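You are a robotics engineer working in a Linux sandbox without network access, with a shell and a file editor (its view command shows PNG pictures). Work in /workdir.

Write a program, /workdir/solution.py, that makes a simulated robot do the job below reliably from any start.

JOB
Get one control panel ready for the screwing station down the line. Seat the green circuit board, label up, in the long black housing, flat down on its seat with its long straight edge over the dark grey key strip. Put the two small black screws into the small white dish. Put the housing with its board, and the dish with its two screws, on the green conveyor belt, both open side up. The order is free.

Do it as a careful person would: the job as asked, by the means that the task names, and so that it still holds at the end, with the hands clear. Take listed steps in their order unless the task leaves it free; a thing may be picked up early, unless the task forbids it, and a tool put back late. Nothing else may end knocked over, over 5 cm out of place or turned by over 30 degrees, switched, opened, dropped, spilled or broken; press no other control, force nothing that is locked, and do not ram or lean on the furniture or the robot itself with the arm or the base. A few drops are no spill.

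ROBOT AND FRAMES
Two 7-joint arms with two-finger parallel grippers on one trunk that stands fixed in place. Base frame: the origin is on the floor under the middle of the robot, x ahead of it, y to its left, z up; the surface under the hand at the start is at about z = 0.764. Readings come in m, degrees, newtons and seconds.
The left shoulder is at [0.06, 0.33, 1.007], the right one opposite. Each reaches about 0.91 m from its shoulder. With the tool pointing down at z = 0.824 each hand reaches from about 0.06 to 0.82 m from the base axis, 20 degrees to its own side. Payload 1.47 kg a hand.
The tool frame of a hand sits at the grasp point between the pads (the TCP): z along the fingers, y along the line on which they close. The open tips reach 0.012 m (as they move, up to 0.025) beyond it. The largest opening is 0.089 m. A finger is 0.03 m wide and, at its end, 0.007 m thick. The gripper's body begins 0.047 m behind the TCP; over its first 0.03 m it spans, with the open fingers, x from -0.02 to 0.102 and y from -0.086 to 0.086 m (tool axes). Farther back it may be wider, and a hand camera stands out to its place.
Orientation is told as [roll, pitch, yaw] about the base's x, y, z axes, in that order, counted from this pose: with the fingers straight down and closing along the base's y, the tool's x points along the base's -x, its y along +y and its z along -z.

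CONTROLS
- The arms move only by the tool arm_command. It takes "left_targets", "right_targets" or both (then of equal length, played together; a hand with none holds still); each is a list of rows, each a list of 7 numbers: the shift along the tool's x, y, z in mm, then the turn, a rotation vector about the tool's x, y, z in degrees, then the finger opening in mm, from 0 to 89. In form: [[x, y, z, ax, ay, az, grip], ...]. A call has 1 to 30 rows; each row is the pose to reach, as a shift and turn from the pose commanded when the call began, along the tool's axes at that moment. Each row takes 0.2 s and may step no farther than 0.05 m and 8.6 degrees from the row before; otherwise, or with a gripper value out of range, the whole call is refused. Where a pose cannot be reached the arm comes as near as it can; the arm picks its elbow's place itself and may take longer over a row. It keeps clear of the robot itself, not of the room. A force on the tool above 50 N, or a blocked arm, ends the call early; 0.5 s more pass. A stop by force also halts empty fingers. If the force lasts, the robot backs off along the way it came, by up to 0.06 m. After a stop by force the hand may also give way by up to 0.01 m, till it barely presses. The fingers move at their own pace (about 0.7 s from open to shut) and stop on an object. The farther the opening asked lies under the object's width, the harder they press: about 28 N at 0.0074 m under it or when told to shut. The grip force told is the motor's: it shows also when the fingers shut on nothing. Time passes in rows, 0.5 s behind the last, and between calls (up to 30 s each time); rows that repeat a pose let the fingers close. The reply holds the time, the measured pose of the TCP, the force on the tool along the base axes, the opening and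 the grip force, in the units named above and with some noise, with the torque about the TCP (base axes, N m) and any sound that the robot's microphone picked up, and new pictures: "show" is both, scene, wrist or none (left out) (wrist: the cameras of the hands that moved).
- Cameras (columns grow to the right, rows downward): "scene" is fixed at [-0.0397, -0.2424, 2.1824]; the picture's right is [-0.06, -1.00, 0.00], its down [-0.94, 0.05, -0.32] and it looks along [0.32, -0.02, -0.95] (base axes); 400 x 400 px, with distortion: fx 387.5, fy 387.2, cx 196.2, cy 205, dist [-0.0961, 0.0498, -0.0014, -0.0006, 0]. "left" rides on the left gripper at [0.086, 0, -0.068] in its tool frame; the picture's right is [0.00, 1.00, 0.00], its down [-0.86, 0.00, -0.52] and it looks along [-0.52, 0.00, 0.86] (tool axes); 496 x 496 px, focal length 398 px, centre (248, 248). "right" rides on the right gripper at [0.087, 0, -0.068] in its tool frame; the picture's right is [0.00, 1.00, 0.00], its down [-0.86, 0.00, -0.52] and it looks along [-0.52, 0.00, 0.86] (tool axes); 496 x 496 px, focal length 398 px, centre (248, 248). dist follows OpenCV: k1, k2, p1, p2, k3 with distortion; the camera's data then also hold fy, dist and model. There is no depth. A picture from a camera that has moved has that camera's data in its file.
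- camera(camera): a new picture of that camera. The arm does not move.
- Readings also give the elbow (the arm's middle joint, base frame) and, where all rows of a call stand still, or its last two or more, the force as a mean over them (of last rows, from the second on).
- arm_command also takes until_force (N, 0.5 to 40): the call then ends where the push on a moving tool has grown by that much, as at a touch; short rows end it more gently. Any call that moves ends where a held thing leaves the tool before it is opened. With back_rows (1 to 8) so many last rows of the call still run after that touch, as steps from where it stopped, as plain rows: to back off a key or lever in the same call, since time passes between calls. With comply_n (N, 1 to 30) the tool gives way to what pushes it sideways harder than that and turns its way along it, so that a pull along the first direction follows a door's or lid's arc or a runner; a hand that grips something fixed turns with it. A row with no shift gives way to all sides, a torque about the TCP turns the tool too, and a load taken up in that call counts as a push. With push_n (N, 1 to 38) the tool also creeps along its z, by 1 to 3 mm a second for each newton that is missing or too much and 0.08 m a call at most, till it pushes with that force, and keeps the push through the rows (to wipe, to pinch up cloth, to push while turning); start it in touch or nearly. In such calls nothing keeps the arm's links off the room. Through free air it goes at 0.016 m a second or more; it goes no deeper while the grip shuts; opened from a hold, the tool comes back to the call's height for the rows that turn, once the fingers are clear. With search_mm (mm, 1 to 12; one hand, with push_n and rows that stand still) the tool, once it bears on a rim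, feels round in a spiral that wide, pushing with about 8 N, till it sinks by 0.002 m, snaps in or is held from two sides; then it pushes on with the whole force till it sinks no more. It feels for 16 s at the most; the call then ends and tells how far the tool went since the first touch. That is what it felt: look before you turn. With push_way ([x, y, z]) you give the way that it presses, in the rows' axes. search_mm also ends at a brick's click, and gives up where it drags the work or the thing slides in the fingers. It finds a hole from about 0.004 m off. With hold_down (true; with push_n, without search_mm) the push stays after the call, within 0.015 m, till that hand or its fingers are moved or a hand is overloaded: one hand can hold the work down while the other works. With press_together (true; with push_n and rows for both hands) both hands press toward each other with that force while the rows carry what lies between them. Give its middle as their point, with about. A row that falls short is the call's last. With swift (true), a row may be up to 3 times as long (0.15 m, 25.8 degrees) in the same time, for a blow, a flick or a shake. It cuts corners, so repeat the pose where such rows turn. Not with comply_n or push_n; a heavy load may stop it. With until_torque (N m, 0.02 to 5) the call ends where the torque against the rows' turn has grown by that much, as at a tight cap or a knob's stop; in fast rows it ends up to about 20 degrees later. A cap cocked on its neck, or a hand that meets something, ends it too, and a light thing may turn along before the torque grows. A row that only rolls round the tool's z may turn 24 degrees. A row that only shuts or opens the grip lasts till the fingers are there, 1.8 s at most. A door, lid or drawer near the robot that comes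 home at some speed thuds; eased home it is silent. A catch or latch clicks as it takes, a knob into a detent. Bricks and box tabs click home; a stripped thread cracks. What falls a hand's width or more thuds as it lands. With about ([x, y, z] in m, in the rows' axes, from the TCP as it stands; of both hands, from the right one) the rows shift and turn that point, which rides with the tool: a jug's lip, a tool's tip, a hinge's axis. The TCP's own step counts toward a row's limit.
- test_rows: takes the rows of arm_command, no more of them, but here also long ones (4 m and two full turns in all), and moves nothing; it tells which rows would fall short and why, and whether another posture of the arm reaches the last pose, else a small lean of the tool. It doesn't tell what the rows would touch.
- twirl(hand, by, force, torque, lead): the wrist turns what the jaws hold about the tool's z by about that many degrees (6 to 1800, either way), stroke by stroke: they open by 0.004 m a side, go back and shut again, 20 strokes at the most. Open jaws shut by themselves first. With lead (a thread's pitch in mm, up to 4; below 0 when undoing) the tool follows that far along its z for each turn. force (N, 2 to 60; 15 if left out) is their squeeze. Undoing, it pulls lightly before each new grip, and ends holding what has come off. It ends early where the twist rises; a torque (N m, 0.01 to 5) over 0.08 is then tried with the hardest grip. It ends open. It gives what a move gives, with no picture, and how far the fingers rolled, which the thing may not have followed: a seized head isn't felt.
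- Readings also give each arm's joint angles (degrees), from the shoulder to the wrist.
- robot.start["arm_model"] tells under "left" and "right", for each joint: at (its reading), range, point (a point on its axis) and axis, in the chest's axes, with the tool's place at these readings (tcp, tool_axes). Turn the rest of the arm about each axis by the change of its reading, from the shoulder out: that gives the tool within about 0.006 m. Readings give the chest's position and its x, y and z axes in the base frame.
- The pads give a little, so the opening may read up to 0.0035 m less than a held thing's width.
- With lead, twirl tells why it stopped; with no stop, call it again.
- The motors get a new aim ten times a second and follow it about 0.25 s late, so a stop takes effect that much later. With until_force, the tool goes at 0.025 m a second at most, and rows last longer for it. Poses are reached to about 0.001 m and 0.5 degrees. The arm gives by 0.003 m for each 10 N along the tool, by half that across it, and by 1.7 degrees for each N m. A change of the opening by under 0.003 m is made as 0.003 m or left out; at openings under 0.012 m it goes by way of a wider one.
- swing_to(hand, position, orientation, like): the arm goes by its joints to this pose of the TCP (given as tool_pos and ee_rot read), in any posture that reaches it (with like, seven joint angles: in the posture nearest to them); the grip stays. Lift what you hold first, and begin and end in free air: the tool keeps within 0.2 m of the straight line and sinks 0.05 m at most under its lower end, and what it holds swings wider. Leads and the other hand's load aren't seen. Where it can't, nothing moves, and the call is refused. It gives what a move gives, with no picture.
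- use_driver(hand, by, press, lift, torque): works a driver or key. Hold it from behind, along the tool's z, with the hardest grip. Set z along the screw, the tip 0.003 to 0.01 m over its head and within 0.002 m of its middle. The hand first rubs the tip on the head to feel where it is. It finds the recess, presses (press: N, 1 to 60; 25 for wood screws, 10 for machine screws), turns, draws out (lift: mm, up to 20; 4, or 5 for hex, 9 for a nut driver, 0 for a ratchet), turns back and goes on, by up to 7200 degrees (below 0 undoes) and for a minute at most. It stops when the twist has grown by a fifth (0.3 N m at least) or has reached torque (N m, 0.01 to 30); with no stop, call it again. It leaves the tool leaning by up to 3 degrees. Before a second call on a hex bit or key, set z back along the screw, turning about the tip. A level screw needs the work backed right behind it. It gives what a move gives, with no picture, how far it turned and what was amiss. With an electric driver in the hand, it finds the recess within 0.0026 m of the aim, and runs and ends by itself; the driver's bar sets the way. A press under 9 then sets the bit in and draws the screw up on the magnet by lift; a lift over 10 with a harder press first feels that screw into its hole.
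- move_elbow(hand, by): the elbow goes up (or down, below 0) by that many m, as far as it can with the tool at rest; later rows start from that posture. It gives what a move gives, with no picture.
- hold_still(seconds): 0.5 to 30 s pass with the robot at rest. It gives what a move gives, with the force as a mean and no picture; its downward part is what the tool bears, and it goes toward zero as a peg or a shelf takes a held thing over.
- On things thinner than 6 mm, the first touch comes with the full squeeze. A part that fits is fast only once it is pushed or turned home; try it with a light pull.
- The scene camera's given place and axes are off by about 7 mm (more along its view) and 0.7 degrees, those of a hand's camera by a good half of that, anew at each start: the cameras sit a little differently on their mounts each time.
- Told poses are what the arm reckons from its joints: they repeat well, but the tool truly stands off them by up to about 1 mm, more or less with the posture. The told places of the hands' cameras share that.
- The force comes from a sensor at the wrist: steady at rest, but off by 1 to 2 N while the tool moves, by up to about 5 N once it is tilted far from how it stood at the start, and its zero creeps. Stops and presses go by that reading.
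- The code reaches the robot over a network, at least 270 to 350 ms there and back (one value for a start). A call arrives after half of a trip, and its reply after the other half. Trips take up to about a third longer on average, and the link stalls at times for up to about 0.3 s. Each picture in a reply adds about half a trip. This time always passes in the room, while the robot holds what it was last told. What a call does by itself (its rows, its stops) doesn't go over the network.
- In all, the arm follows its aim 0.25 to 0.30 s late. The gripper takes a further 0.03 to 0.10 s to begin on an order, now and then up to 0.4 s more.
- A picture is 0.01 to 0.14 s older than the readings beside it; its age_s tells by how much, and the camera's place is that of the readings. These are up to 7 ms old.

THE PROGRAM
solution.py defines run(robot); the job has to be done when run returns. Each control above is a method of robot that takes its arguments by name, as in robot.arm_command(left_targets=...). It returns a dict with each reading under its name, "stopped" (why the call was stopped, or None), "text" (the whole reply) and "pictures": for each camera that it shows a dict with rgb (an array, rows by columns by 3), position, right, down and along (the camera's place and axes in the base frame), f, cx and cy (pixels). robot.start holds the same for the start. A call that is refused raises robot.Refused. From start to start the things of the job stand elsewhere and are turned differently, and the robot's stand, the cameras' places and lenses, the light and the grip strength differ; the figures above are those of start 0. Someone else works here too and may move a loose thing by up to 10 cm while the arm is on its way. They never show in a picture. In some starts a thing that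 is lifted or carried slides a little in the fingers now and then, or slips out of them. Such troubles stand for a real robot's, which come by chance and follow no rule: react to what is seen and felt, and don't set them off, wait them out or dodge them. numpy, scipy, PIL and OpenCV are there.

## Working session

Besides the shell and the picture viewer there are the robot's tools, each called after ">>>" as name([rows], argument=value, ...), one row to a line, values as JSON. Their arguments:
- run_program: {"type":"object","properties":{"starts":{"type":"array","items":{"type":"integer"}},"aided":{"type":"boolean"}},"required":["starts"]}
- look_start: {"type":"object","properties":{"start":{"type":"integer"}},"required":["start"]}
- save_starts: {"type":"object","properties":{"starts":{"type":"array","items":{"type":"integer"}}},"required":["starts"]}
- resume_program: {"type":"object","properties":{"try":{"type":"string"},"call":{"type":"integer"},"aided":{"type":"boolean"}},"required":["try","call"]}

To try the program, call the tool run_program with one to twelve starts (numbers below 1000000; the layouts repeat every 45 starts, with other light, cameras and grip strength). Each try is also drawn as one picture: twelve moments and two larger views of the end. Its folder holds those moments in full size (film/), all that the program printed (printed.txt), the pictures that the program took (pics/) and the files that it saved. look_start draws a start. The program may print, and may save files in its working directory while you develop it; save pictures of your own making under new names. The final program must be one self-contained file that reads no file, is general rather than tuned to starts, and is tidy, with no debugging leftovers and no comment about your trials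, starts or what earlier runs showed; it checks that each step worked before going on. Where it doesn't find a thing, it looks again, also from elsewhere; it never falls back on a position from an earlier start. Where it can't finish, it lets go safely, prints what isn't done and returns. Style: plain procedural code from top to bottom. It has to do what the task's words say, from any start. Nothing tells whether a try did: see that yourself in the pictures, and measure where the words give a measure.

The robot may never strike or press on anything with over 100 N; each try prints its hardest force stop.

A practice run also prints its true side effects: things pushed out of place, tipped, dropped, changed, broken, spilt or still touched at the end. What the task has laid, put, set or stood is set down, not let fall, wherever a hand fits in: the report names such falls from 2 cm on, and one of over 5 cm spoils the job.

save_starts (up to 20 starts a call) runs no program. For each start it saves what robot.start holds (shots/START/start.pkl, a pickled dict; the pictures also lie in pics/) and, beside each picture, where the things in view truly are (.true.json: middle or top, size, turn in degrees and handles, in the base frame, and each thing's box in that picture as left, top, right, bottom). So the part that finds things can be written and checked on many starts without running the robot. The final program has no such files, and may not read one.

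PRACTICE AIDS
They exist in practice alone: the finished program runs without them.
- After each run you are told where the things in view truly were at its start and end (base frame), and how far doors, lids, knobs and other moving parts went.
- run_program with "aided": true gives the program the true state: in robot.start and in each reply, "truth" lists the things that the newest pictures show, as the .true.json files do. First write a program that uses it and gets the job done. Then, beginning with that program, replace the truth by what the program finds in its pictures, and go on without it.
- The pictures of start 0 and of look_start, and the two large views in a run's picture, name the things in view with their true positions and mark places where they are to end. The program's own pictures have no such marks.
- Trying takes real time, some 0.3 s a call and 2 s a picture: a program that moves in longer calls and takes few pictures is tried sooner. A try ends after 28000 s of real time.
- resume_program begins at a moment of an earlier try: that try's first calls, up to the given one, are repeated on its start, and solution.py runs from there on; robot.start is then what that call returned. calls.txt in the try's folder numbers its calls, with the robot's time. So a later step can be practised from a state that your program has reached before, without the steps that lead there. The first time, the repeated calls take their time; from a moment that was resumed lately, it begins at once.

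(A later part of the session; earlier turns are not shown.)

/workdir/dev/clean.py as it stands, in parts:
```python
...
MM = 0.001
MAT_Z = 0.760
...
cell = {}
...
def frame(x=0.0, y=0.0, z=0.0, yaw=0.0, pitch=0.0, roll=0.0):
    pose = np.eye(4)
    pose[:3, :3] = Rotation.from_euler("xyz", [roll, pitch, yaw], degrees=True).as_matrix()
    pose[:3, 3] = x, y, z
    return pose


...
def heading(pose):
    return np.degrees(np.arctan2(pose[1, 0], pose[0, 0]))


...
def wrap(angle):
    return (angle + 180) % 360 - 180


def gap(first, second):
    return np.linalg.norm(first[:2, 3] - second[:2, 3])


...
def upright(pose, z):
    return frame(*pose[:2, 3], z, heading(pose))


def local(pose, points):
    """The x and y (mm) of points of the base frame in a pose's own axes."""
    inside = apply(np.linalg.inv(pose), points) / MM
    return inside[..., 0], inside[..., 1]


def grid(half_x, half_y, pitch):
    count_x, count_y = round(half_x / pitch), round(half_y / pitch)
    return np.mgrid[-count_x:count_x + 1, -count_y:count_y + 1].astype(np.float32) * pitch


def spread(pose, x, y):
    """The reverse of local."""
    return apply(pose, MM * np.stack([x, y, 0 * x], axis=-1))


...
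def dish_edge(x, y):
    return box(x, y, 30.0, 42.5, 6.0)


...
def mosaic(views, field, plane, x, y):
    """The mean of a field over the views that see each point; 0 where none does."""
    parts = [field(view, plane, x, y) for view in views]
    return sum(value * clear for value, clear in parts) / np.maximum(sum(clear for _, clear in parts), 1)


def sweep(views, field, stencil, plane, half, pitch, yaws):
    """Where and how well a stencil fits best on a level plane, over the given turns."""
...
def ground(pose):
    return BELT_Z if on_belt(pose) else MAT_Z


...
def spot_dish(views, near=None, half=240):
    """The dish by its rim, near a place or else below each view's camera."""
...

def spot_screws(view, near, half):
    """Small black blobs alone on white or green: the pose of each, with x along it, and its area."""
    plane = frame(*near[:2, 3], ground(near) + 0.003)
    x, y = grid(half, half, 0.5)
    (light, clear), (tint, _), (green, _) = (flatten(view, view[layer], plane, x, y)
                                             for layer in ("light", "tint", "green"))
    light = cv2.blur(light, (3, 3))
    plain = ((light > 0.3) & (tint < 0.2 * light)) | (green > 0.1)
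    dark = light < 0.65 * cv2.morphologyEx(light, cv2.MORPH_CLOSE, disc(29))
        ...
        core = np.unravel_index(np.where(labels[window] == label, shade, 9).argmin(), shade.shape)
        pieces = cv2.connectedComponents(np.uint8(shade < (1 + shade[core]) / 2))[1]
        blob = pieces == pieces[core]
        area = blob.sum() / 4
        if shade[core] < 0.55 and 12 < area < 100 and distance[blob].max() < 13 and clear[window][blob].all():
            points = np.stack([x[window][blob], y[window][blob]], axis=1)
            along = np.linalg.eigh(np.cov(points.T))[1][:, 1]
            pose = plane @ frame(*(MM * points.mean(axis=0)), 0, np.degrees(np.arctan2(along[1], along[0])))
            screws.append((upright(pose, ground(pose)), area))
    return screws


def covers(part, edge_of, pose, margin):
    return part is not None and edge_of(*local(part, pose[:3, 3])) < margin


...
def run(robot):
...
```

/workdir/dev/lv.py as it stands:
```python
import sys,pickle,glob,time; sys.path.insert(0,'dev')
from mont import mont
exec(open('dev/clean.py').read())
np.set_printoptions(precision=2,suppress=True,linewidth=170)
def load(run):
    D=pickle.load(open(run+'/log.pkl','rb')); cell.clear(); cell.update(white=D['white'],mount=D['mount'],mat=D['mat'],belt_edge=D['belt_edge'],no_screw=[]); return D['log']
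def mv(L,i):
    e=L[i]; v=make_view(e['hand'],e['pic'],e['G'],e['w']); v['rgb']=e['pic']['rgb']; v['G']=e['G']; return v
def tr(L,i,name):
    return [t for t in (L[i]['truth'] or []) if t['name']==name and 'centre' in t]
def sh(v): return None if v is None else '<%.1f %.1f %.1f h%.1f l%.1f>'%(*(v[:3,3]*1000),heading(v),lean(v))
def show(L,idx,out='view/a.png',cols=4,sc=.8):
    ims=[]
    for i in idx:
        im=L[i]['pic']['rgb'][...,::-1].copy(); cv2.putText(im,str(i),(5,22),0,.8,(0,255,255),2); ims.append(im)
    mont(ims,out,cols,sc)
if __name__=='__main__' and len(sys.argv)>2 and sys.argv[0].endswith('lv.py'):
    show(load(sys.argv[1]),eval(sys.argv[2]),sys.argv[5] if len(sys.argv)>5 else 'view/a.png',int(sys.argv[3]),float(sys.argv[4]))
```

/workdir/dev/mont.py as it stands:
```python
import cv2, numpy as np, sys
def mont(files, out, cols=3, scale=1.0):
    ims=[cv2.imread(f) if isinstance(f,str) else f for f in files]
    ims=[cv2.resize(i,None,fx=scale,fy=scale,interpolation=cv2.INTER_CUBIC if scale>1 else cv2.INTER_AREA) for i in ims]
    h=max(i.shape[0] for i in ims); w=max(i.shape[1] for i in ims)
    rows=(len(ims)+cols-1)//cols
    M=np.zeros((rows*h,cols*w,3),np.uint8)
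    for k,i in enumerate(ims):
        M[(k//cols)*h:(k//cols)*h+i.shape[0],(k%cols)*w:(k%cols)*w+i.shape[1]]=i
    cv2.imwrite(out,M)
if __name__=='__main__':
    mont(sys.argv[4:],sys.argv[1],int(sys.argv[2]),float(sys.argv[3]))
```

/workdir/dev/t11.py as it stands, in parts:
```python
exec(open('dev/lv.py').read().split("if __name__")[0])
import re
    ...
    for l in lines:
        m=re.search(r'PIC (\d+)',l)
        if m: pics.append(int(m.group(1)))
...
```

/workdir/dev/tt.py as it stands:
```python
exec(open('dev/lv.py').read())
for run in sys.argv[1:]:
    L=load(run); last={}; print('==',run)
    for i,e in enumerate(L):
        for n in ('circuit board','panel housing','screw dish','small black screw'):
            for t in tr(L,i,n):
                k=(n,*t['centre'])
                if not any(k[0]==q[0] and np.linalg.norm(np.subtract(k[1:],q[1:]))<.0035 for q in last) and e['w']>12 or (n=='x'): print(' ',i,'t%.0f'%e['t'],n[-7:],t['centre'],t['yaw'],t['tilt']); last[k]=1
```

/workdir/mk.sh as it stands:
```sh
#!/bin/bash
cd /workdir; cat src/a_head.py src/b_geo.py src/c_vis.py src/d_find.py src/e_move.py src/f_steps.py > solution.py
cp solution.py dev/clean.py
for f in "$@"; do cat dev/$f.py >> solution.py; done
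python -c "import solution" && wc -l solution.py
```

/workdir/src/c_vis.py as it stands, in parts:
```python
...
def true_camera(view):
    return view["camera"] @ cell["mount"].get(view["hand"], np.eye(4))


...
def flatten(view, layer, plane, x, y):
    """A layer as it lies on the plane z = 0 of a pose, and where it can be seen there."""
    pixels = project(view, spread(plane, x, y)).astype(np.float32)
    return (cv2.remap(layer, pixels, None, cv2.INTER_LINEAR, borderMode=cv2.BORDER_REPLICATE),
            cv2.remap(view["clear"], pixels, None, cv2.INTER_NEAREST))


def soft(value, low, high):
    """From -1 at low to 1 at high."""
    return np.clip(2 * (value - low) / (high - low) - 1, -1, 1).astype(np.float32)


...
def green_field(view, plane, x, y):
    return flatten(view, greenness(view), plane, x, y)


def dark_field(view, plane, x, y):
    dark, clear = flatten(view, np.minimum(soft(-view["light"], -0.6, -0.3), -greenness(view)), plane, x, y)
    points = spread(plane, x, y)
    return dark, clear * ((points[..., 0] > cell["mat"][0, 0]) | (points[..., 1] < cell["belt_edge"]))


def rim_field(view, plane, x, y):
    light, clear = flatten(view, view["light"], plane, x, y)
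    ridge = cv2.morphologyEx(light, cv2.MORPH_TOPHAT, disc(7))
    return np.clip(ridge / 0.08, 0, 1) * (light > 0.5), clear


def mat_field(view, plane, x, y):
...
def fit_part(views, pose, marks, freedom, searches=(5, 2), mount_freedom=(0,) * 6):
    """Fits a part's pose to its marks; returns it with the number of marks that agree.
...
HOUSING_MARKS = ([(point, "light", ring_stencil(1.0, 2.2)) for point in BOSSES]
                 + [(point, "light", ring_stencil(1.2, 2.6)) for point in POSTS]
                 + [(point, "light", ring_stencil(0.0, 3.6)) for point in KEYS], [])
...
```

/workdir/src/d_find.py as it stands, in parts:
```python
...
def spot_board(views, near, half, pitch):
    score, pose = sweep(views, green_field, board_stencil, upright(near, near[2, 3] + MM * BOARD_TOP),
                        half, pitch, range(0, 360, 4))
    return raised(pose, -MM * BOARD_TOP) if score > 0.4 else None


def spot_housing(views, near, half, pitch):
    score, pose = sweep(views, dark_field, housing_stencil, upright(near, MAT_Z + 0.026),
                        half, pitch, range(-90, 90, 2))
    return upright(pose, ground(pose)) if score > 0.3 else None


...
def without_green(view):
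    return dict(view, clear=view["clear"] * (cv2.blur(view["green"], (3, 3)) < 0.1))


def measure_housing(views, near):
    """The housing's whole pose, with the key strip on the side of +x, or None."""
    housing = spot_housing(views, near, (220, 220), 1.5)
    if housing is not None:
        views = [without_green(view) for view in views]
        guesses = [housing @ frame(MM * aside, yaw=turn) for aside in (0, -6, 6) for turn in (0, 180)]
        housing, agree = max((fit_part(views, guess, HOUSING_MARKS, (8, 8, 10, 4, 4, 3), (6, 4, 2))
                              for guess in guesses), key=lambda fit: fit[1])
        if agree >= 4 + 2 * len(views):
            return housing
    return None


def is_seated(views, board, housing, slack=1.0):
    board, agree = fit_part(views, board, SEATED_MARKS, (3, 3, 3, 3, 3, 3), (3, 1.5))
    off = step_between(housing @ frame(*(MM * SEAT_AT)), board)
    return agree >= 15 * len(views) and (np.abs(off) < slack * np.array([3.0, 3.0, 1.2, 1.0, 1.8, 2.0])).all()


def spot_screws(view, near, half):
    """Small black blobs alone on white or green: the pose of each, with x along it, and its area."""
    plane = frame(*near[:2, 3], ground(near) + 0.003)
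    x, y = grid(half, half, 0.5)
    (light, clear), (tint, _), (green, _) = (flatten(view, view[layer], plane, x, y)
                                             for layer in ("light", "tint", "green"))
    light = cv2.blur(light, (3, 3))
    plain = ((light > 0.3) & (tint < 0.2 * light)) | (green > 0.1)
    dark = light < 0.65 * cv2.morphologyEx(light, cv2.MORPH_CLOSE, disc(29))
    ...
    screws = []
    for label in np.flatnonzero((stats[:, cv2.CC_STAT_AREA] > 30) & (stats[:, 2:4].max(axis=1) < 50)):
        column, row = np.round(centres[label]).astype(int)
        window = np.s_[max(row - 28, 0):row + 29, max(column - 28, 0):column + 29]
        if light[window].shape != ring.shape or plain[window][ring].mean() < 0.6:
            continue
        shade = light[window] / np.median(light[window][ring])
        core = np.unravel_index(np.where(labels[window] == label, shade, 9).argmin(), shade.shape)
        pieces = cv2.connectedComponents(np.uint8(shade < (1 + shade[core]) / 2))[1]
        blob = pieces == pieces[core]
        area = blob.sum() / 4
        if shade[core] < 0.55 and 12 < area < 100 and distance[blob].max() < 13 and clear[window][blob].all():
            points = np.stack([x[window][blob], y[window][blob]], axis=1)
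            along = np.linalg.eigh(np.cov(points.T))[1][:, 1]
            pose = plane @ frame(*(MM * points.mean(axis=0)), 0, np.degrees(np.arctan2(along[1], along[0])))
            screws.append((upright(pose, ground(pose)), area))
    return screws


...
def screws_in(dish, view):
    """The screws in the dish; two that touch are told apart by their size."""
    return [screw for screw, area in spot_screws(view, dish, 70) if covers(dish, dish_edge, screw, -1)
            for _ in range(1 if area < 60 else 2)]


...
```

```bash
cd /workdir && python - <<'E'
import sys; sys.argv=['x']
exec(open('dev/lv.py').read().split("if __name__")[0])
ims=[]
for s,idx in ((13,[-3,-2,-1]),(14,[-3,-2,-1]),(11,[-2,-1]),(17,[-2,-1]),(15,[-2,-1])):
    L=load('runs/011_start%d'%s)
    for i in idx:
        im=L[i]['pic']['rgb'][...,::-1].copy(); cv2.putText(im,'%d:%d'%(s,len(L)+i),(5,22),0,.8,(0,255,255),2); ims.append(im)
mont(ims,'view/a.png',4,.8)
E
grep -n -E "CHAOS|STOP|Setback|Refused" runs/011_start11/trace.txt | grep -v "!! \(seat_board\|put_screw\|ship\|carry\)" | cut -c1-120; sed -n '/CHAOS/,$p' runs/011_start13/trace.txt | head -60 | cut -c1-130
```

```text
81:  85.2 CHAOS ('board', 1, 0.93)
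83:  85.2 !! bring_board_nearer Setback('chaos')
130: 151.7    STOP stopped in row 10 (right hand): the held thing left the tool; the commanded pose is now the measured 
216: 266.0    STOP stopped in row 2 (right hand): the held thing left the tool; the commanded pose is now the measured o
269: 330.1 !! pick_screw Setback('the screw slipped out of the fingers')
271: 331.1    STOP stopped in row 1 (right hand): the held thing left the tool; the commanded pose is now the measured o
319: 400.4 CHAOS ('housing', 2, 0.5)
400: 510.0    STOP stopped in row 4 (right hand): the held thing left the tool; the commanded pose is now the measured o
483: 614.3 CHAOS ('dish', 1, 0.5)
540: 681.4 CHAOS ('dish', 2, 0.65)
  67.1 CHAOS ('board', 1, 0.85)
  67.1 !! carry Setback('chaos')
  67.1 !! seat_board Setback('chaos')
  67.1 >> put_back right
  70.3    grip right 89 88.8 0.1
  72.8 >> survey 1
  77.1    PIC 9 right <541.2 59.9 1037.3 h-0.0 l31.0> w88.8 [ 64  12 -21 100 -23  48  57]
  80.1    PIC 10 right <541.4 -159.8 1037.5 h0.3 l31.1> w88.8 [ 28 -13  -6 130 -22  36  37]
  83.7    PIC 11 right <541.4 -379.6 1037.9 h-0.0 l31.1> w88.8 [-22 -20  14 137  16  33 -18]
  87.2    PIC 12 right <351.2 -760.1 1037.1 h-0.2 l30.9> w88.8 [-41  -2 -25 115  32  58 -81]
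  87.2    sweep -> [0.528 <368.0 -182.0 764.1 h-4.0 l0.0>]
  87.2    sweep -> [0.217 <357.8 -213.4 786.0 h14.0 l0.0>]
  87.2    sweep -> [0.306 <708.0 34.0 786.0 h-90.0 l0.0>]
  87.2 >> inspect_panel {..}
  93.1    PIC 13 right <674.6 14.8 922.1 h29.1 l31.2> w88.8 [  3  34  30  95 -33  26  21]
  93.1 !! inspect_panel Refused('it found no way there; nothing moved')
  93.1 !! survey Refused('it found no way there; nothing moved')
  96.0 >> survey 2
 101.7    PIC 14 right <481.6 159.8 1037.7 h-0.0 l31.1> w88.8 [ 63  20  -8  88 -28  57  68]
 105.0    PIC 15 right <481.3 -60.4 1037.3 h0.2 l31.1> w88.8 [ 15 -14  22 129 -21  41  50]
 108.1    PIC 16 right <488.9 -280.4 1038.3 h0.2 l29.7> w88.8 [  8 -30  -1 144  -7  36  12]
 112.1    PIC 17 right <333.8 -660.3 1040.3 h0.2 l22.4> w88.8 [-50 -20  -8 129  19  59 -66]
 112.1    sweep -> [0.668 <370.0 -180.0 764.1 h-8.0 l0.0>]
 112.1    sweep -> [0.31 <339.0 -214.0 786.0 h22.0 l0.0>]
 112.1    sweep -> [0.379 <352.0 -248.0 786.0 h14.0 l0.0>]
 112.1 >> inspect_panel {..}
 117.5    PIC 18 right <393.7 -236.6 921.0 h15.9 l0.0> w88.8 [ 15 -21   1 146   0  55   0]
 120.9    PIC 19 right <374.5 -285.3 920.9 h-59.0 l0.2> w88.8 [-18 -30  24 150  14  58  55]
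 125.6    PIC 20 right <351.2 -204.6 921.4 h90.7 l0.0> w88.8 [ 44 -29 -20 150 -11  58 -58]
 125.6    sweep -> [0.312 <345.8 -248.0 786.0 h14.0 l0.0>]
 125.6    fit_part -> [<345.3 -247.5 757.6 h12.3 l1.5> 3]
 125.6    fit_part -> [<344.6 -249.0 767.6 h-166.9 l7.5> 3]
 125.6    fit_part -> [<342.5 -244.5 774.5 h13.6 l7.3> 3]
 125.6    fit_part -> [<344.5 -249.0 767.4 h-167.0 l7.2> 3]
 125.6    fit_part -> [<354.9 -246.0 760.4 h17.6 l1.9> 4]
 125.6    fit_part -> [<352.1 -244.4 760.3 h-165.9 l0.4> 2]
 125.6 !! inspect_panel Setback('the housing does not show clearly')
 125.6 !! survey Setback('the housing does not show clearly')
 130.1 >> survey 3
 134.3    PIC 21 right <511.3 110.4 1037.3 h-0.2 l31.2> w88.8 [ 68  16 -19  95 -24  52  62]
 137.8    PIC 22 right <511.2 -109.5 1037.6 h0.1 l30.9> w88.8 [ 22 -14   8 130 -22  38  44]
 140.9    PIC 23 right <511.8 -330.1 1037.7 h-0.2 l30.9> w88.8 [ 16 -27 -15 142 -14  34  10]
 145.2    PIC 24 right <321.9 -710.1 1037.6 h-0.1 l31.1> w88.8 [-38 -15 -27 126  26  56 -77]
 145.2    sweep -> [0.628 <370.0 -184.0 764.1 h-4.0 l0.0>]
 145.2    sweep -> [0.286 <341.6 -218.1 786.0 h20.0 l0.0>]
 145.2    sweep -> [0.343 <352.0 -250.0 786.0 h14.0 l0.0>]
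 145.2 >> inspect_panel {..}
 150.5    PIC 25 right <393.5 -238.4 921.4 h15.4 l0.1> w88.8 [ 15 -21   0 146   0  55   0]
 154.0    PIC 26 right <374.4 -287.5 921.6 h-59.7 l0.0> w88.8 [-18 -30  24 150  14  58  56]
 158.6    PIC 27 right <352.1 -206.5 921.0 h90.4 l0.1> w88.8 [ 44 -29 -20 150 -12  58 -58]
 158.6    sweep -> [0.316 <346.9 -248.2 786.0 h14.0 l0.0>]
 158.6    fit_part -> [<344.7 -242.1 762.0 h12.7 l1.2> 2]
 158.6    fit_part -> [<348.0 -246.0 755.8 h-163.8 l2.3> 3]
 158.6    fit_part -> [<341.4 -247.7 759.5 h14.1 l0.1> 2]
 158.6    fit_part -> [<337.7 -248.5 760.0 h-165.9 l0.2> 1]
 158.6    fit_part -> [<356.0 -246.8 757.7 h16.7 l5.0> 3]
 158.6    fit_part -> [<352.0 -244.6 760.6 h-166.0 l0.3> 3]
 158.6 !! inspect_panel Setback('the housing does not show clearly')
 158.6 !! survey Setback('the housing does not show clearly')
 162.9 >> survey 4
```

View /workdir/view/a.png

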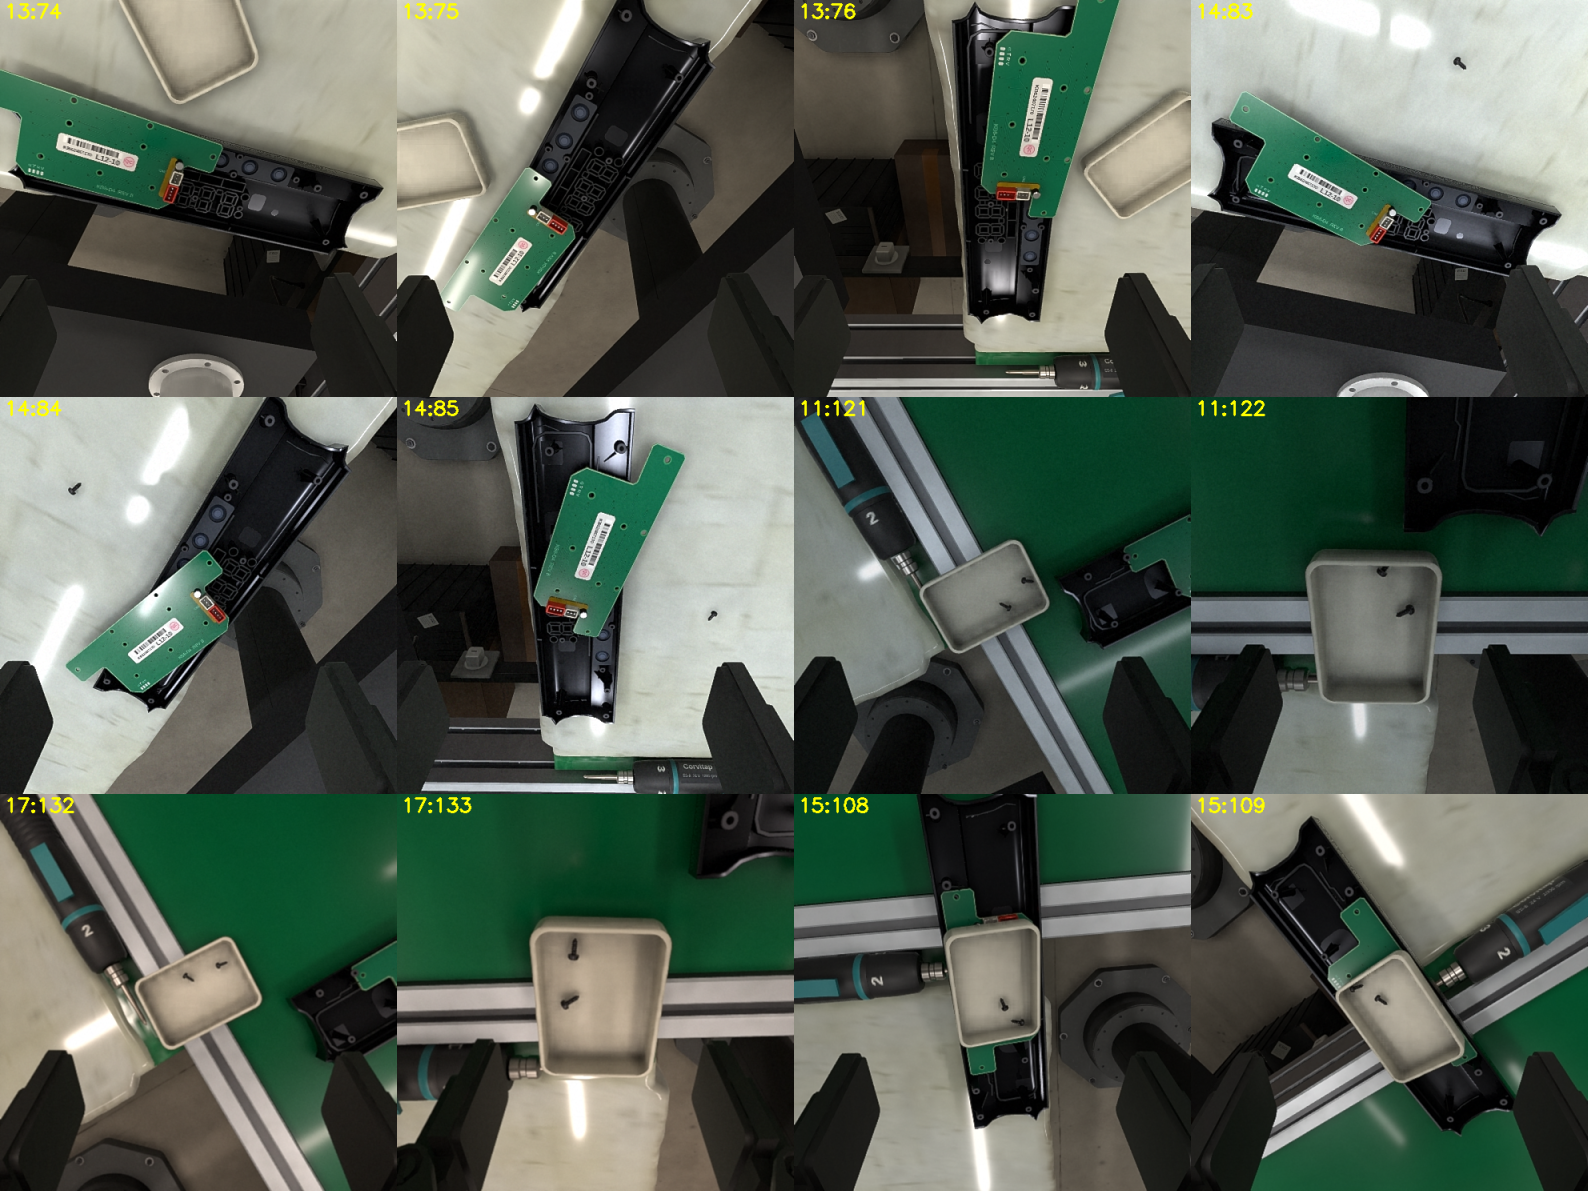

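```bash
cd /workdir && for n in 130 216 271 400; do sed -n "$((n-9)),$((n))p" runs/011_start11/trace.txt | cut -c1-135; echo; done; grep -n -B9 -E "STOP|not in the dish" runs/011_start12/trace.txt | cut -c1-135 | head -40;  python dev/tt.py runs/011_start11 runs/011_start12 | grep -v board | cut -c1-100
```

```text
 137.9    fit_part -> [<539.2 68.3 760.8 h92.5 l0.2> 59]
 143.3    touch stopped in row 7 (right hand): the force on the tool changed [-0.1 -0.3  0.9]
 143.3    lower right <589.9 65.5 788.6 h92.5 l0.0> 0.003 -> 0.8
 144.4 >> take right board <539.2 68.3 760.0 h92.5 l0.0> 0 4.5 10
 146.2    grip right 0 6.6 28.7
 146.2 >> carry right <589.8 65.1 832.5 h92.5 l0.4>
 148.6    PIC 20 right <589.6 65.2 832.2 h92.5 l0.4> w6.6 [ 35  46   3  73  -2  62 -54]
 148.6    fit_part -> [<538.2 68.3 802.5 h92.6 l0.2> 35]
 148.6 >> carry right <401.8 -299.1 830.3 h-0.1 l0.4>
 151.7    STOP stopped in row 10 (right hand): the held thing left the tool; the commanded pose is now the measured one

 250.9    grip right 82 81.9 0.0
 256.6    PIC 36 right <417.8 -248.2 844.0 h-90.3 l0.1> w81.9 [  1  -8  12 148   2  40 101]
 256.6    fit_part -> [<419.5 -247.5 772.1 h0.1 l0.5> 45]
 261.2    lower right <417.6 -248.0 783.9 h-90.0 l0.1> 0 -> 1.13
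 262.4    PIC 37 right <417.9 -247.6 785.0 h-89.8 l0.4> w81.9 [  1   2  12 150  -1  28 103]
 262.4    fit_part -> [<419.3 -247.8 772.5 h0.0 l0.2> 36]
 262.4 >> take right housing <417.6 -247.9 759.9 h-0.0 l0.1> 50 65 74
 264.4    grip right 50 69.0 27.6
 264.4 >> carry right <417.5 -247.7 827.4 h-89.7 l0.4>
 266.0    STOP stopped in row 2 (right hand): the held thing left the tool; the commanded pose is now the measured one

 322.7    spot_screws -> [[<566.6 -131.8 760.0 h49.0 l0.0> 33.8]]
 327.2    touch stopped in row 12 (right hand): the force on the tool change [0.1 0.2 0.6]
 327.2    lower right <566.6 -131.8 784.7 h49.8 l0.0> 0.005 -> 0.7
 327.2 >> take right screw <566.6 -131.8 760.0 h49.0 l0.0> 0 1.8 12
 328.7    grip right 0 5.1 26.9
 328.7 >> carry right <566.6 -131.8 826.7 h49.8 l0.0>
 330.1 !! carry Setback('the screw slipped out of the fingers')
 330.1 !! pick_screw Setback('the screw slipped out of the fingers')
 330.1 >> put_back right
 331.1    STOP stopped in row 1 (right hand): the held thing left the tool; the commanded pose is now the measured one

 500.8    PIC 71 right <456.9 -255.5 835.2 h41.5 l0.0> w17.5 [ 12   0  -2 141   0  39 -31]
 500.8    spot_screws -> [[<456.9 -255.4 760.0 h-140.7 l0.0> 33.8]]
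 505.5    touch stopped in row 12 (right hand): the force on the tool change [ 0.  -0.4  0.2]
 505.5    lower right <456.9 -255.4 784.7 h41.6 l0.0> 0.005 -> 0.7
 505.5 >> take right screw <456.9 -255.4 760.0 h-140.7 l0.0> 0 1.8 12
 507.2    grip right 0 5.1 25.8
 507.2 >> carry right <456.9 -255.4 826.7 h41.6 l0.0>
 508.6 >> put_screw_in_dish {..}
 508.6 >> carry right <563.5 -303.3 826.7 h-78.0 l0.0>
 510.0    STOP stopped in row 4 (right hand): the held thing left the tool; the commanded pose is now the measured one

226- 277.1    PIC 38 right <537.1 -99.3 834.8 h-35.3 l0.2> w18.4 [ 26  21   0 113   0  46  61]
227- 277.1    spot_screws -> [[<538.0 -98.8 760.0 h143.0 l0.0> 33]]
228- 281.6    touch stopped in row 12 (right hand): the force on the tool change [-0.1  0.2  0.8]
229- 281.6    lower right <538.0 -98.8 784.7 h-35.4 l0.0> 0.005 -> 0
230- 281.6 >> take right screw <538.0 -98.8 760.0 h143.0 l0.0> 0 1.8 12
231- 283.0    grip right 0 5.1 26.5
232- 283.0 >> carry right <538.0 -98.8 826.7 h-35.4 l0.0>
233- 284.3 >> put_screw_in_dish {..}
234- 284.3 >> carry right <513.6 -410.8 826.7 h27.0 l0.0>
235: 286.1    STOP stopped in row 5 (right hand): the held thing left the tool; the commanded pose is now the measured one
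--
282- 344.2    PIC 48 right <555.5 -150.8 834.9 h26.3 l0.1> w17.7 [ 19  20   1 114  -1  46  -6]
283- 344.2    spot_screws -> [[<556.1 -150.3 760.0 h-156.1 l0.0> 35]]
284- 348.8    touch stopped in row 13 (right hand): the force on the tool change [0.  0.4 0.3]
285- 348.8    lower right <556.1 -150.3 784.7 h26.2 l0.0> 0.005 -> 0.1
286- 348.8 >> take right screw <556.1 -150.3 760.0 h-156.1 l0.0> 0 1.8 12
287- 350.2    grip right 0 5.4 26.7
288- 350.2 >> carry right <556.1 -150.3 826.7 h26.2 l0.0>
289- 351.5 >> put_screw_in_dish {..}
290- 351.5 >> carry right <514.2 -411.5 826.7 h27.0 l0.0>
291: 353.2    STOP stopped in row 5 (right hand): the held thing left the tool; the commanded pose is now the measured one
--
350- 424.8    lower right <563.6 -385.9 787.2 h27.0 l0.0> 0.004 -> 1.8
351- 425.9 >> release right 13
352- 427.3    grip right 13 12.9 0.0
353- 429.1 >> inspect_dish {..}
354- 432.4    grip right 89 88.7 0.1
355- 435.8    PIC 60 right <510.7 -388.4 927.3 h-7.3 l30.9> w88.7 [ 32 -19 -45 151 -39  15  28]
356- 435.8    sweep -> [0.396 <549.2 -392.7 778.0 h-63.0 l0.0>]
357- 435.8    spot_screws -> [[<564.5 -386.7 760.0 h-152.3 l0.0> 30.8]]
358- 435.8    screws_in -> [<564.5 -386.7 760.0 h-152.3 l0.0>]
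359: 435.8 !! put_screw_in_dish Setback('the screw is not in the dish')
== runs/011_start11
  0 t11 housing [0.419, -0.249, 0.775] -90.0 0
  0 t11 ew dish [0.572, -0.342, 0.769] -78.0 0
  1 t14 k screw [0.567, -0.133, 0.762] 127.0 79
  1 t14 k screw [0.457, -0.256, 0.762] 134.0 79
  49 t345 k screw [0.604, -0.132, 0.762] 110.0 79
  58 t410 housing [0.371, -0.706, 0.779] -90.0 0
  69 t490 k screw [0.575, -0.357, 0.766] -11.0 79
  73 t523 k screw [0.454, -0.292, 0.762] 132.0 79
  83 t594 k screw [0.568, -0.329, 0.766] 36.0 79
  86 t625 ew dish [0.506, -0.327, 0.769] -84.0 0
  88 t631 k screw [0.506, -0.343, 0.766] -17.0 79
  88 t631 k screw [0.503, -0.314, 0.766] 29.0 79
  96 t692 ew dish [0.419, -0.521, 0.78] -91.0 3
  98 t698 k screw [0.413, -0.556, 0.775] -32.0 77
  99 t703 k screw [0.404, -0.531, 0.776] 124.0 81
== runs/011_start12
  0 t12 housing [0.419, -0.249, 0.775] -90.0 0
  0 t12 ew dish [0.55, -0.393, 0.769] 28.0 0
  0 t12 k screw [0.537, -0.097, 0.762] -124.0 79
  2 t19 k screw [0.475, -0.288, 0.762] -45.0 79
  26 t196 housing [0.428, -0.421, 0.784] -91.0 4
  36 t266 housing [0.299, -0.719, 0.779] -90.0 0
  39 t299 k screw [0.558, -0.149, 0.762] 111.0 79
  49 t363 k screw [0.536, -0.201, 0.762] 117.0 79
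  60 t436 k screw [0.564, -0.387, 0.766] -59.0 79
  72 t514 k screw [0.535, -0.402, 0.766] 112.0 79
  75 t551 ew dish [0.427, -0.624, 0.773] 90.0 0
  75 t551 k screw [0.443, -0.651, 0.77] -97.0 79
  78 t561 k screw [0.416, -0.595, 0.77] -58.0 79
```

```bash
cd /workdir && grep -n -E "screws_in|PIC (5[4-9]|60)" runs/011_start12/trace.txt | cut -c1-150; grep -h "screws_in" runs/01[01]_*/trace.txt | wc -l; python dev/lv.py runs/011_start12 '[56,57,60,78]' 4 0.8
```

```text
221: 265.7    screws_in -> []
277: 333.6    screws_in -> []
305: 382.5    PIC 54 right <288.1 -728.0 931.2 h-133.4 l11.1> w88.7 [-64  -1   8 126 -13  54  85]
306: 388.1    PIC 55 right <311.2 -713.7 930.7 h16.6 l11.1> w88.7 [-61  -1  -1 126  14  54 -86]
328: 398.0    PIC 56 right <510.5 -387.3 927.9 h-7.4 l31.0> w88.7 [ 32 -19 -44 150 -40  15  30]
331: 398.0    screws_in -> [<505.6 -387.5 760.0 h47.1 l0.0>]
332: 402.0    PIC 57 right <467.8 -288.1 932.1 h5.7 l20.5> w88.7 [-24 -25  31 151  24  32 -17]
336: 408.2    PIC 58 right <475.1 -288.8 834.6 h41.8 l0.1> w17.7 [  4   2   1 138   0  39 -36]
345: 418.2    PIC 59 right <539.5 -398.0 827.2 h27.0 l0.2> w5.1 [ -3  14  -5 124   2  42 -36]
355: 435.8    PIC 60 right <510.7 -388.4 927.3 h-7.3 l30.9> w88.7 [ 32 -19 -45 151 -39  15  28]
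358: 435.8    screws_in -> [<564.5 -386.7 760.0 h-152.3 l0.0>]
395: 477.6    screws_in -> [<564.6 -386.6 760.0 h-153.0 l0.0>]
421: 514.3    screws_in -> [<535.2 -401.9 760.0 h-153.9 l0.0> <564.8 -386.5 760.0 h-153.1 l0.0>]
427: 516.9    screws_in -> [<535.2 -401.9 760.0 h-154.6 l0.0> <564.6 -386.5 760.0 h-151.8 l0.0>]
478: 583.6    screws_in -> [<416.6 -594.3 764.0 h-169.5 l0.0> <444.1 -651.5 764.0 h-179.0 l0.0>]
483: 586.1    screws_in -> [<416.5 -594.7 764.0 h-170.5 l0.0> <443.9 -651.9 764.0 h179.1 l0.0>]
89
```

View /workdir/view/a.png

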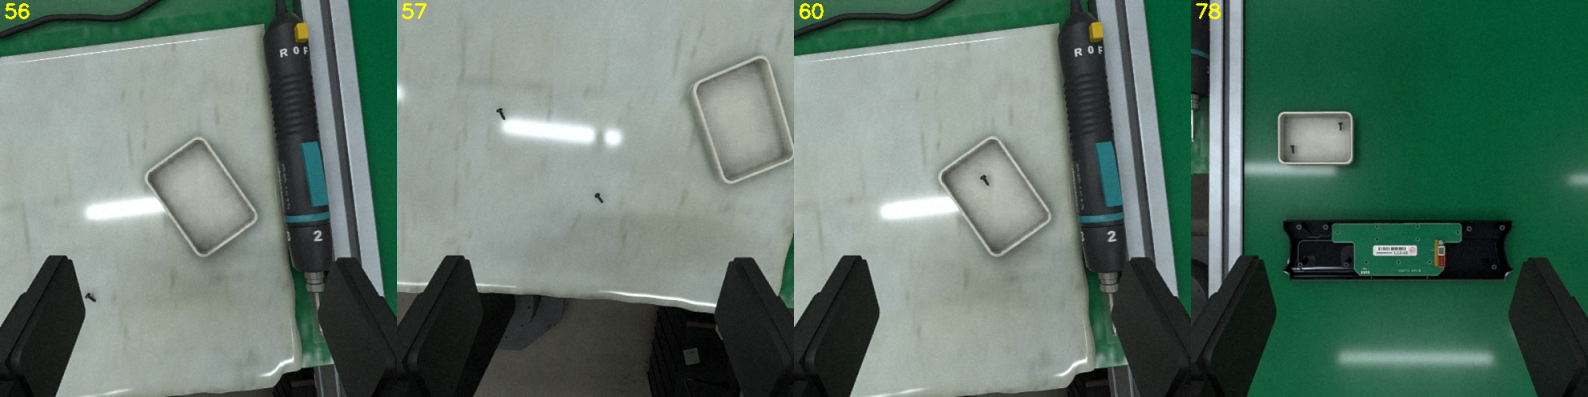

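```bash
cd /workdir && ./mk.sh dbg chaos >/dev/null; cat > dev/t12.py <<'E'
src=open('dev/lv.py').read().split("if __name__")[0]
exec(src)
code=open('dev/clean.py').read()
a=code.index('def spot_screws('); b=code.index('def covers(')
exec(code[a:b].replace('screws.append((upright(pose, ground(pose)), area))','screws.append((upright(pose, ground(pose)), area)); INFO.append((pose,area,shade[core],light[window][core],plain[window][ring].mean()))'))
import re
from multiprocessing import Pool
def one(run):
    global INFO
    L=load(run); out=[]; lines=open(run+'/trace.txt').read().split('\n')
    for n,l in enumerate(lines):
        m=re.search(r'PIC (\d+)',l)
        if m: i=int(m.group(1))
        if 'screws_in' in l:
            v=mv(L,i); d=tr(L,i,'screw dish')
            if not d: continue
            dish=spot_dish([v],frame(*d[0]['centre']),60)
            if dish is None: continue
            INFO=[]; spot_screws(v,dish,70)
            T=[np.array(t['centre'][:2]) for t in tr(L,i,'small black screw')]
            T=[t for t in T if covers(dish,dish_edge,frame(*t),0)]
            hit=0
            for p,a,s,c,pl in INFO:
                if covers(dish,dish_edge,p,-1):
                    ok=any(np.linalg.norm(t-p[:2,3])<.008 for t in T); hit+=ok
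                    out.append((ok,a,s,c,pl,float(dish_edge(*local(dish,p[:3,3]))),run[5:],i))
            if hit<len(T): print('MISS',run,i,len(T),hit)
    return out
R=sum(Pool(8).map(one,sorted(glob.glob('runs/009*')+glob.glob('runs/01*'))),[])
G=np.array([r[1:6] for r in R if r[0]]); print(len(G),'area shade core plain edge'); print(np.percentile(G,[0,5,50,95,100],axis=0))
for r in R:
    if not r[0]: print('F',np.array(r[1:6]),r[6:])
for r in sorted(R,key=lambda r:-r[2])[:8]: print(r[0],np.array(r[1:6]),r[6:])
E
python dev/t12.py
```

```text
152 area shade core plain edge
[[ 27.5    0.12   0.1    0.96 -29.8 ]
 [ 28.     0.15   0.14   1.   -29.06]
 [ 30.5    0.22   0.21   1.   -25.31]
 [ 34.95   0.26   0.26   1.   -12.35]
 [ 46.     0.28   0.28   1.    -6.72]]
F [40.    0.55  0.31  0.99 -4.37] ('009_start9', 29)
F [35.75  0.54  0.26  0.99 -4.24] ('010_start2', 60)
F [58.5   0.54  0.36  1.   -5.5 ] ('011_start12', 56)
False [40.    0.55  0.31  0.99 -4.37] ('009_start9', 29)
False [58.5   0.54  0.36  1.   -5.5 ] ('011_start12', 56)
False [35.75  0.54  0.26  0.99 -4.24] ('010_start2', 60)
True [ 31.5    0.28   0.25   1.   -25.18] ('009_start9', 19)
True [ 34.     0.28   0.27   1.   -13.72] ('011_start17', 131)
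True [ 32.75   0.27   0.25   1.   -13.8 ] ('011_start17', 91)
True [ 31.5    0.27   0.26   1.   -13.98] ('011_start17', 101)
True [ 29.75   0.27   0.26   1.   -24.26] ('009_start9', 29)
```

```bash
cd /workdir && python - <<'E'
def sub(path,a,b):
    s=open(path).read(); assert s.count(a)==1,(path,a,s.count(a)); open(path,'w').write(s.replace(a,b))
def block(path,a,b,new):
    s=open(path).read(); i=s.index(a); j=s.index(b,i) if b else len(s); open(path,'w').write(s[:i]+new+s[j:])
c='src/c_vis.py'; d='src/d_find.py'; e='src/e_move.py'; f='src/f_steps.py'
block(c,'def dark_field(','def rim_field(','''def dark_field(view, plane, x, y):
    """What is black; the floor in front of the table and what the board hides do not count."""
    dark, clear = flatten(view, soft(-view["light"], -0.6, -0.3), plane, x, y)
    green, _ = green_field(view, plane, x, y)
    points = spread(plane, x, y)[..., :2]
    low, high = cell["mat"]
    floor = (points[..., 0] < low[0]) & (points[..., 1] > cell["belt_edge"])
    board = (green > 0) & ((points > low) & (points < high)).all(axis=-1)
    return np.minimum(dark, -green), clear * ~floor * ~board


''')
block(d,'def measure_housing(','def is_seated(','''def measure_housing(views, near):
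    """The housing's whole pose, with the key strip on the side of +x, or None."""
    guesses, outline = [near], spot_housing(views, near, (220, 220), 1.5)
    if outline is not None:
        guesses += [outline @ frame(MM * aside, yaw=turn) for aside in (0, -6, 6) for turn in (0, 180)]
    views = [without_green(view) for view in views]
    housing, agree = max((fit_part(views, guess, HOUSING_MARKS, (8, 8, 10, 4, 4, 3), (6, 4, 2))
                          for guess in guesses), key=lambda fit: fit[1])
    return housing if agree >= 4 + 2 * len(views) else None


''')
sub(d,'def spot_screws(view, near, half):','def spot_screws(view, near, half, palest=0.55):')
sub(d,'np.uint8(shade < (1 + shade[core]) / 2)','np.uint8(shade < min((1 + shade[core]) / 2, 2 * palest - 0.35))')
sub(d,'if shade[core] < 0.55 and','if shade[core] < palest and')
sub(d,'spot_screws(view, dish, 70) if','spot_screws(view, dish, 70, palest=0.42) if')
E
./mk.sh dbg chaos; sed -i 's/spot_screws(v,dish,70)/spot_screws(v,dish,70,0.42)/' dev/t12.py; python dev/t12.py
cat > dev/t13.py <<'E'
exec(open('dev/lv.py').read().split("if __name__")[0])
import re
from multiprocessing import Pool
def err(p,t):
    if p is None: return 'None'
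    dh=wrap(2*(heading(p)-t['turn']-90))/2 if 'turn' in t else 0
    g=np.linalg.norm(p[:2,3]-t['centre'][:2])*1000
    return 'ok' if g<15 and abs(dh)<5 else 'BAD(%.0f,%.0f)'%(g,dh)
def one(job):
    run,kind,idx=job
    L=load(run); V=[mv(L,i) for i in idx]; T=[t for i in idx for t in tr(L,i,'panel housing')]
    if not T: return None
    t=T[0]; t['turn']=[v for k,v in t.items() if 'turn' in k or 'yaw' in k][0]
    if kind=='s':
        middle, half = frame(0.48, -0.31, MAT_Z), (350, 650)
        b=spot_board(V,middle,half,2); h=None if b is None else spot_housing(V,b,(150,150),2)
        if h is None or gap(h,b)>.02: h=spot_housing(V,middle,half,2)
    else:
        h=measure_housing(V,frame(t['centre'][0]+.02,t['centre'][1]-.02,MAT_Z,30))
    return run[5:],kind,idx[0],err(h,t)
J=[]
for run in sorted(sum((glob.glob(a) for a in sys.argv[1:]),[])):
    lines=open(run+'/trace.txt').read().split('\n')
    for n,l in enumerate(lines):
        for key,kind,cnt in (('>> survey','s',4),('>> inspect_panel','i',3)):
            if key in l:
                idx=[]
                for m in lines[n+1:]:
                    if '>>' in m or '!!' in m: break
                    q=re.search(r'PIC (\d+)',m)
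                    if q: idx.append(int(q.group(1)))
                if len(idx)==cnt: J.append((run,kind,idx))
R=[r for r in Pool(8).map(one,J) if r]
print(len(R),'bad:',[r for r in R if r[3]!='ok'])
E
time python dev/t13.py 'runs/011*' 'runs/010*'
```

```text
1173 solution.py
152 area shade core plain edge
[[ 20.     0.12   0.1    0.96 -29.71]
 [ 21.     0.15   0.14   1.   -29.07]
 [ 23.25   0.22   0.21   1.   -25.34]
 [ 27.87   0.26   0.26   1.   -12.37]
 [ 33.25   0.28   0.28   1.    -7.44]]
True [ 21.5    0.28   0.25   1.   -25.37] ('009_start9', 19)
True [ 22.75   0.28   0.27   1.   -14.02] ('011_start17', 131)
True [ 23.     0.27   0.25   1.   -14.16] ('011_start17', 91)
True [ 21.5    0.27   0.26   1.   -14.22] ('011_start17', 101)
True [ 21.25   0.27   0.26   1.   -24.46] ('009_start9', 29)
True [ 20.     0.27   0.27   1.   -18.17] ('011_start17', 61)
True [ 21.25   0.26   0.24   1.   -24.31] ('009_start9', 51)
True [ 23.75   0.26   0.25   1.   -13.84] ('011_start17', 102)
179 bad: [('011_start13', 'i', 25, 'None'), ('011_start13', 'i', 37, 'None'), ('011_start13', 's', 52, 'BAD(15,14)'), ('011_start14', 's', 9, 'BAD(17,-4)'), ('011_start14', 'i', 13, 'None'), ('011_start14', 's', 30, 'BAD(19,-4)'), ('011_start14', 'i', 34, 'None'), ('011_start14', 'i', 41, 'None'), ('011_start14', 'i', 48, 'None'), ('011_start14', 's', 51, 'BAD(19,-4)'), ('011_start14', 's', 72, 'BAD(17,-4)'), ('011_start14', 'i', 83, 'None'), ('011_start15', 'i', 58, 'None'), ('011_start15', 'i', 65, 'None'), ('011_start15', 'i', 79, 'None'), ('011_start15', 'i', 93, 'None')]
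real	2m26.327s
user	4m40.895s
sys	0m8.704s
```

```bash
cd /workdir && cat > dev/ed.py <<'E'
def sub(path,a,b):
    s=open(path).read(); assert s.count(a)==1,(path,a,s.count(a)); open(path,'w').write(s.replace(a,b))
def block(path,a,b,new):
    s=open(path).read(); i=s.index(a); j=s.index(b,i) if b else len(s); open(path,'w').write(s[:i]+new+s[j:])
A='src/a_head.py'; B='src/b_geo.py'; c='src/c_vis.py'; d='src/d_find.py'; e='src/e_move.py'; f='src/f_steps.py'
E
python - <<'E'
exec(open('dev/ed.py').read())
sub(c,'''    points = spread(plane, x, y)[..., :2]
    low, high = cell["mat"]
''','''    eye = true_camera(view)[:3, 3]
    points = (eye + (spread(plane, x, y) - eye) * (eye[2] - MAT_Z) / (eye[2] - plane[2, 3]))[..., :2]
    low, high = cell["mat"]
''')
sub(c,'(points[..., 0] < low[0]) &','(points[..., 0] < low[0] + 0.005) &')
sub(d,'area < 60','area < 40')
E
./mk.sh dbg chaos; sed -i "s/return run\[5:\],kind,idx\[0\],err(h,t)/return run[5:],kind,idx[0],err(h,t)+('' if h is not None or kind=='s' else str(fit_part([without_green(v) for v in V],frame(*t['centre'][:2],t['centre'][2]-.015,t['turn']+90),HOUSING_MARKS,(8,8,10,4,4,3),(6,4,2))[1])+sh(spot_housing(V,frame(*t['centre']),(220,220),1.5)or None if False else spot_housing(V,frame(*t['centre']),(220,220),1.5)).__str__() if spot_housing(V,frame(*t['centre']),(220,220),1.5) is not None else 'nospot')/" dev/t13.py; time python dev/t13.py 'runs/011*' 'runs/010*'
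```

```text
1174 solution.py
179 bad: [('011_start13', 'i', 25, 'None25<370.5 -247.5 760.0 h0.0 l0.0>'), ('011_start13', 'i', 37, 'None24<370.5 -247.5 760.0 h0.0 l0.0>'), ('011_start14', 's', 9, 'BAD(17,-4)'), ('011_start14', 's', 30, 'BAD(19,-4)'), ('011_start14', 's', 51, 'BAD(19,-4)'), ('011_start14', 's', 72, 'BAD(17,-4)'), ('011_start15', 'i', 58, 'None17<421.0 -470.0 760.0 h0.0 l0.0>'), ('011_start15', 'i', 93, 'None17<421.0 -468.5 760.0 h0.0 l0.0>'), ('011_start15', 'i', 100, 'None17<422.5 -468.5 760.0 h0.0 l0.0>'), ('011_start15', 'i', 107, 'None17<421.0 -468.5 760.0 h0.0 l0.0>')]
real	2m32.146s
user	4m52.786s
sys	0m8.348s
```

```bash
cd /workdir && cat > dev/t14.py <<'E'
exec(open('dev/lv.py').read().split("if __name__")[0])
ims=[]
for run,i in (('011_start13',25),('011_start15',58)):
    L=load('runs/'+run); V=[mv(L,k) for k in (i,i+1,i+2)]; t=tr(L,i,'panel housing')[0]
    for near in (frame(t['centre'][0]+.02,t['centre'][1]-.02,MAT_Z,30),frame(*t['centre'])):
        s,p=sweep(V, dark_field, housing_stencil, upright(near, MAT_Z + 0.026),(220,220),1.5,range(-90,90,2)); print(s,sh(p),t['centre'])
        p=upright(p,MAT_Z); W=[without_green(v) for v in V]
        print([fit_part(W,p@frame(MM*a,yaw=u),HOUSING_MARKS,(8,8,10,4,4,3),(6,4,2))[1] for a in (0,-6,6) for u in (0,180)])
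    m=mosaic(V,dark_field,upright(near,.786),*grid(220,220,1)); ims.append(cv2.cvtColor(np.uint8(127-127*m),8))
mont(ims,'view/a.png',2,1)
E
python dev/t14.py
```

```text
0.37203914 <406.7 -362.7 786.0 h28.0 l0.0> [0.369, -0.249, 0.775]
[3, 3, 5, 3, 2, 3]
0.366175 <370.5 -247.5 786.0 h0.0 l0.0> [0.369, -0.249, 0.775]
[25, 6, 25, 1, 5, 6]
0.55096644 <422.0 -469.0 786.0 h-0.0 l0.0> [0.421, -0.464, 0.786]
[5, 2, 3, 1, 2, 5]
0.55155164 <421.0 -470.0 786.0 h0.0 l0.0> [0.421, -0.464, 0.786]
[5, 3, 3, 1, 6, 5]
```

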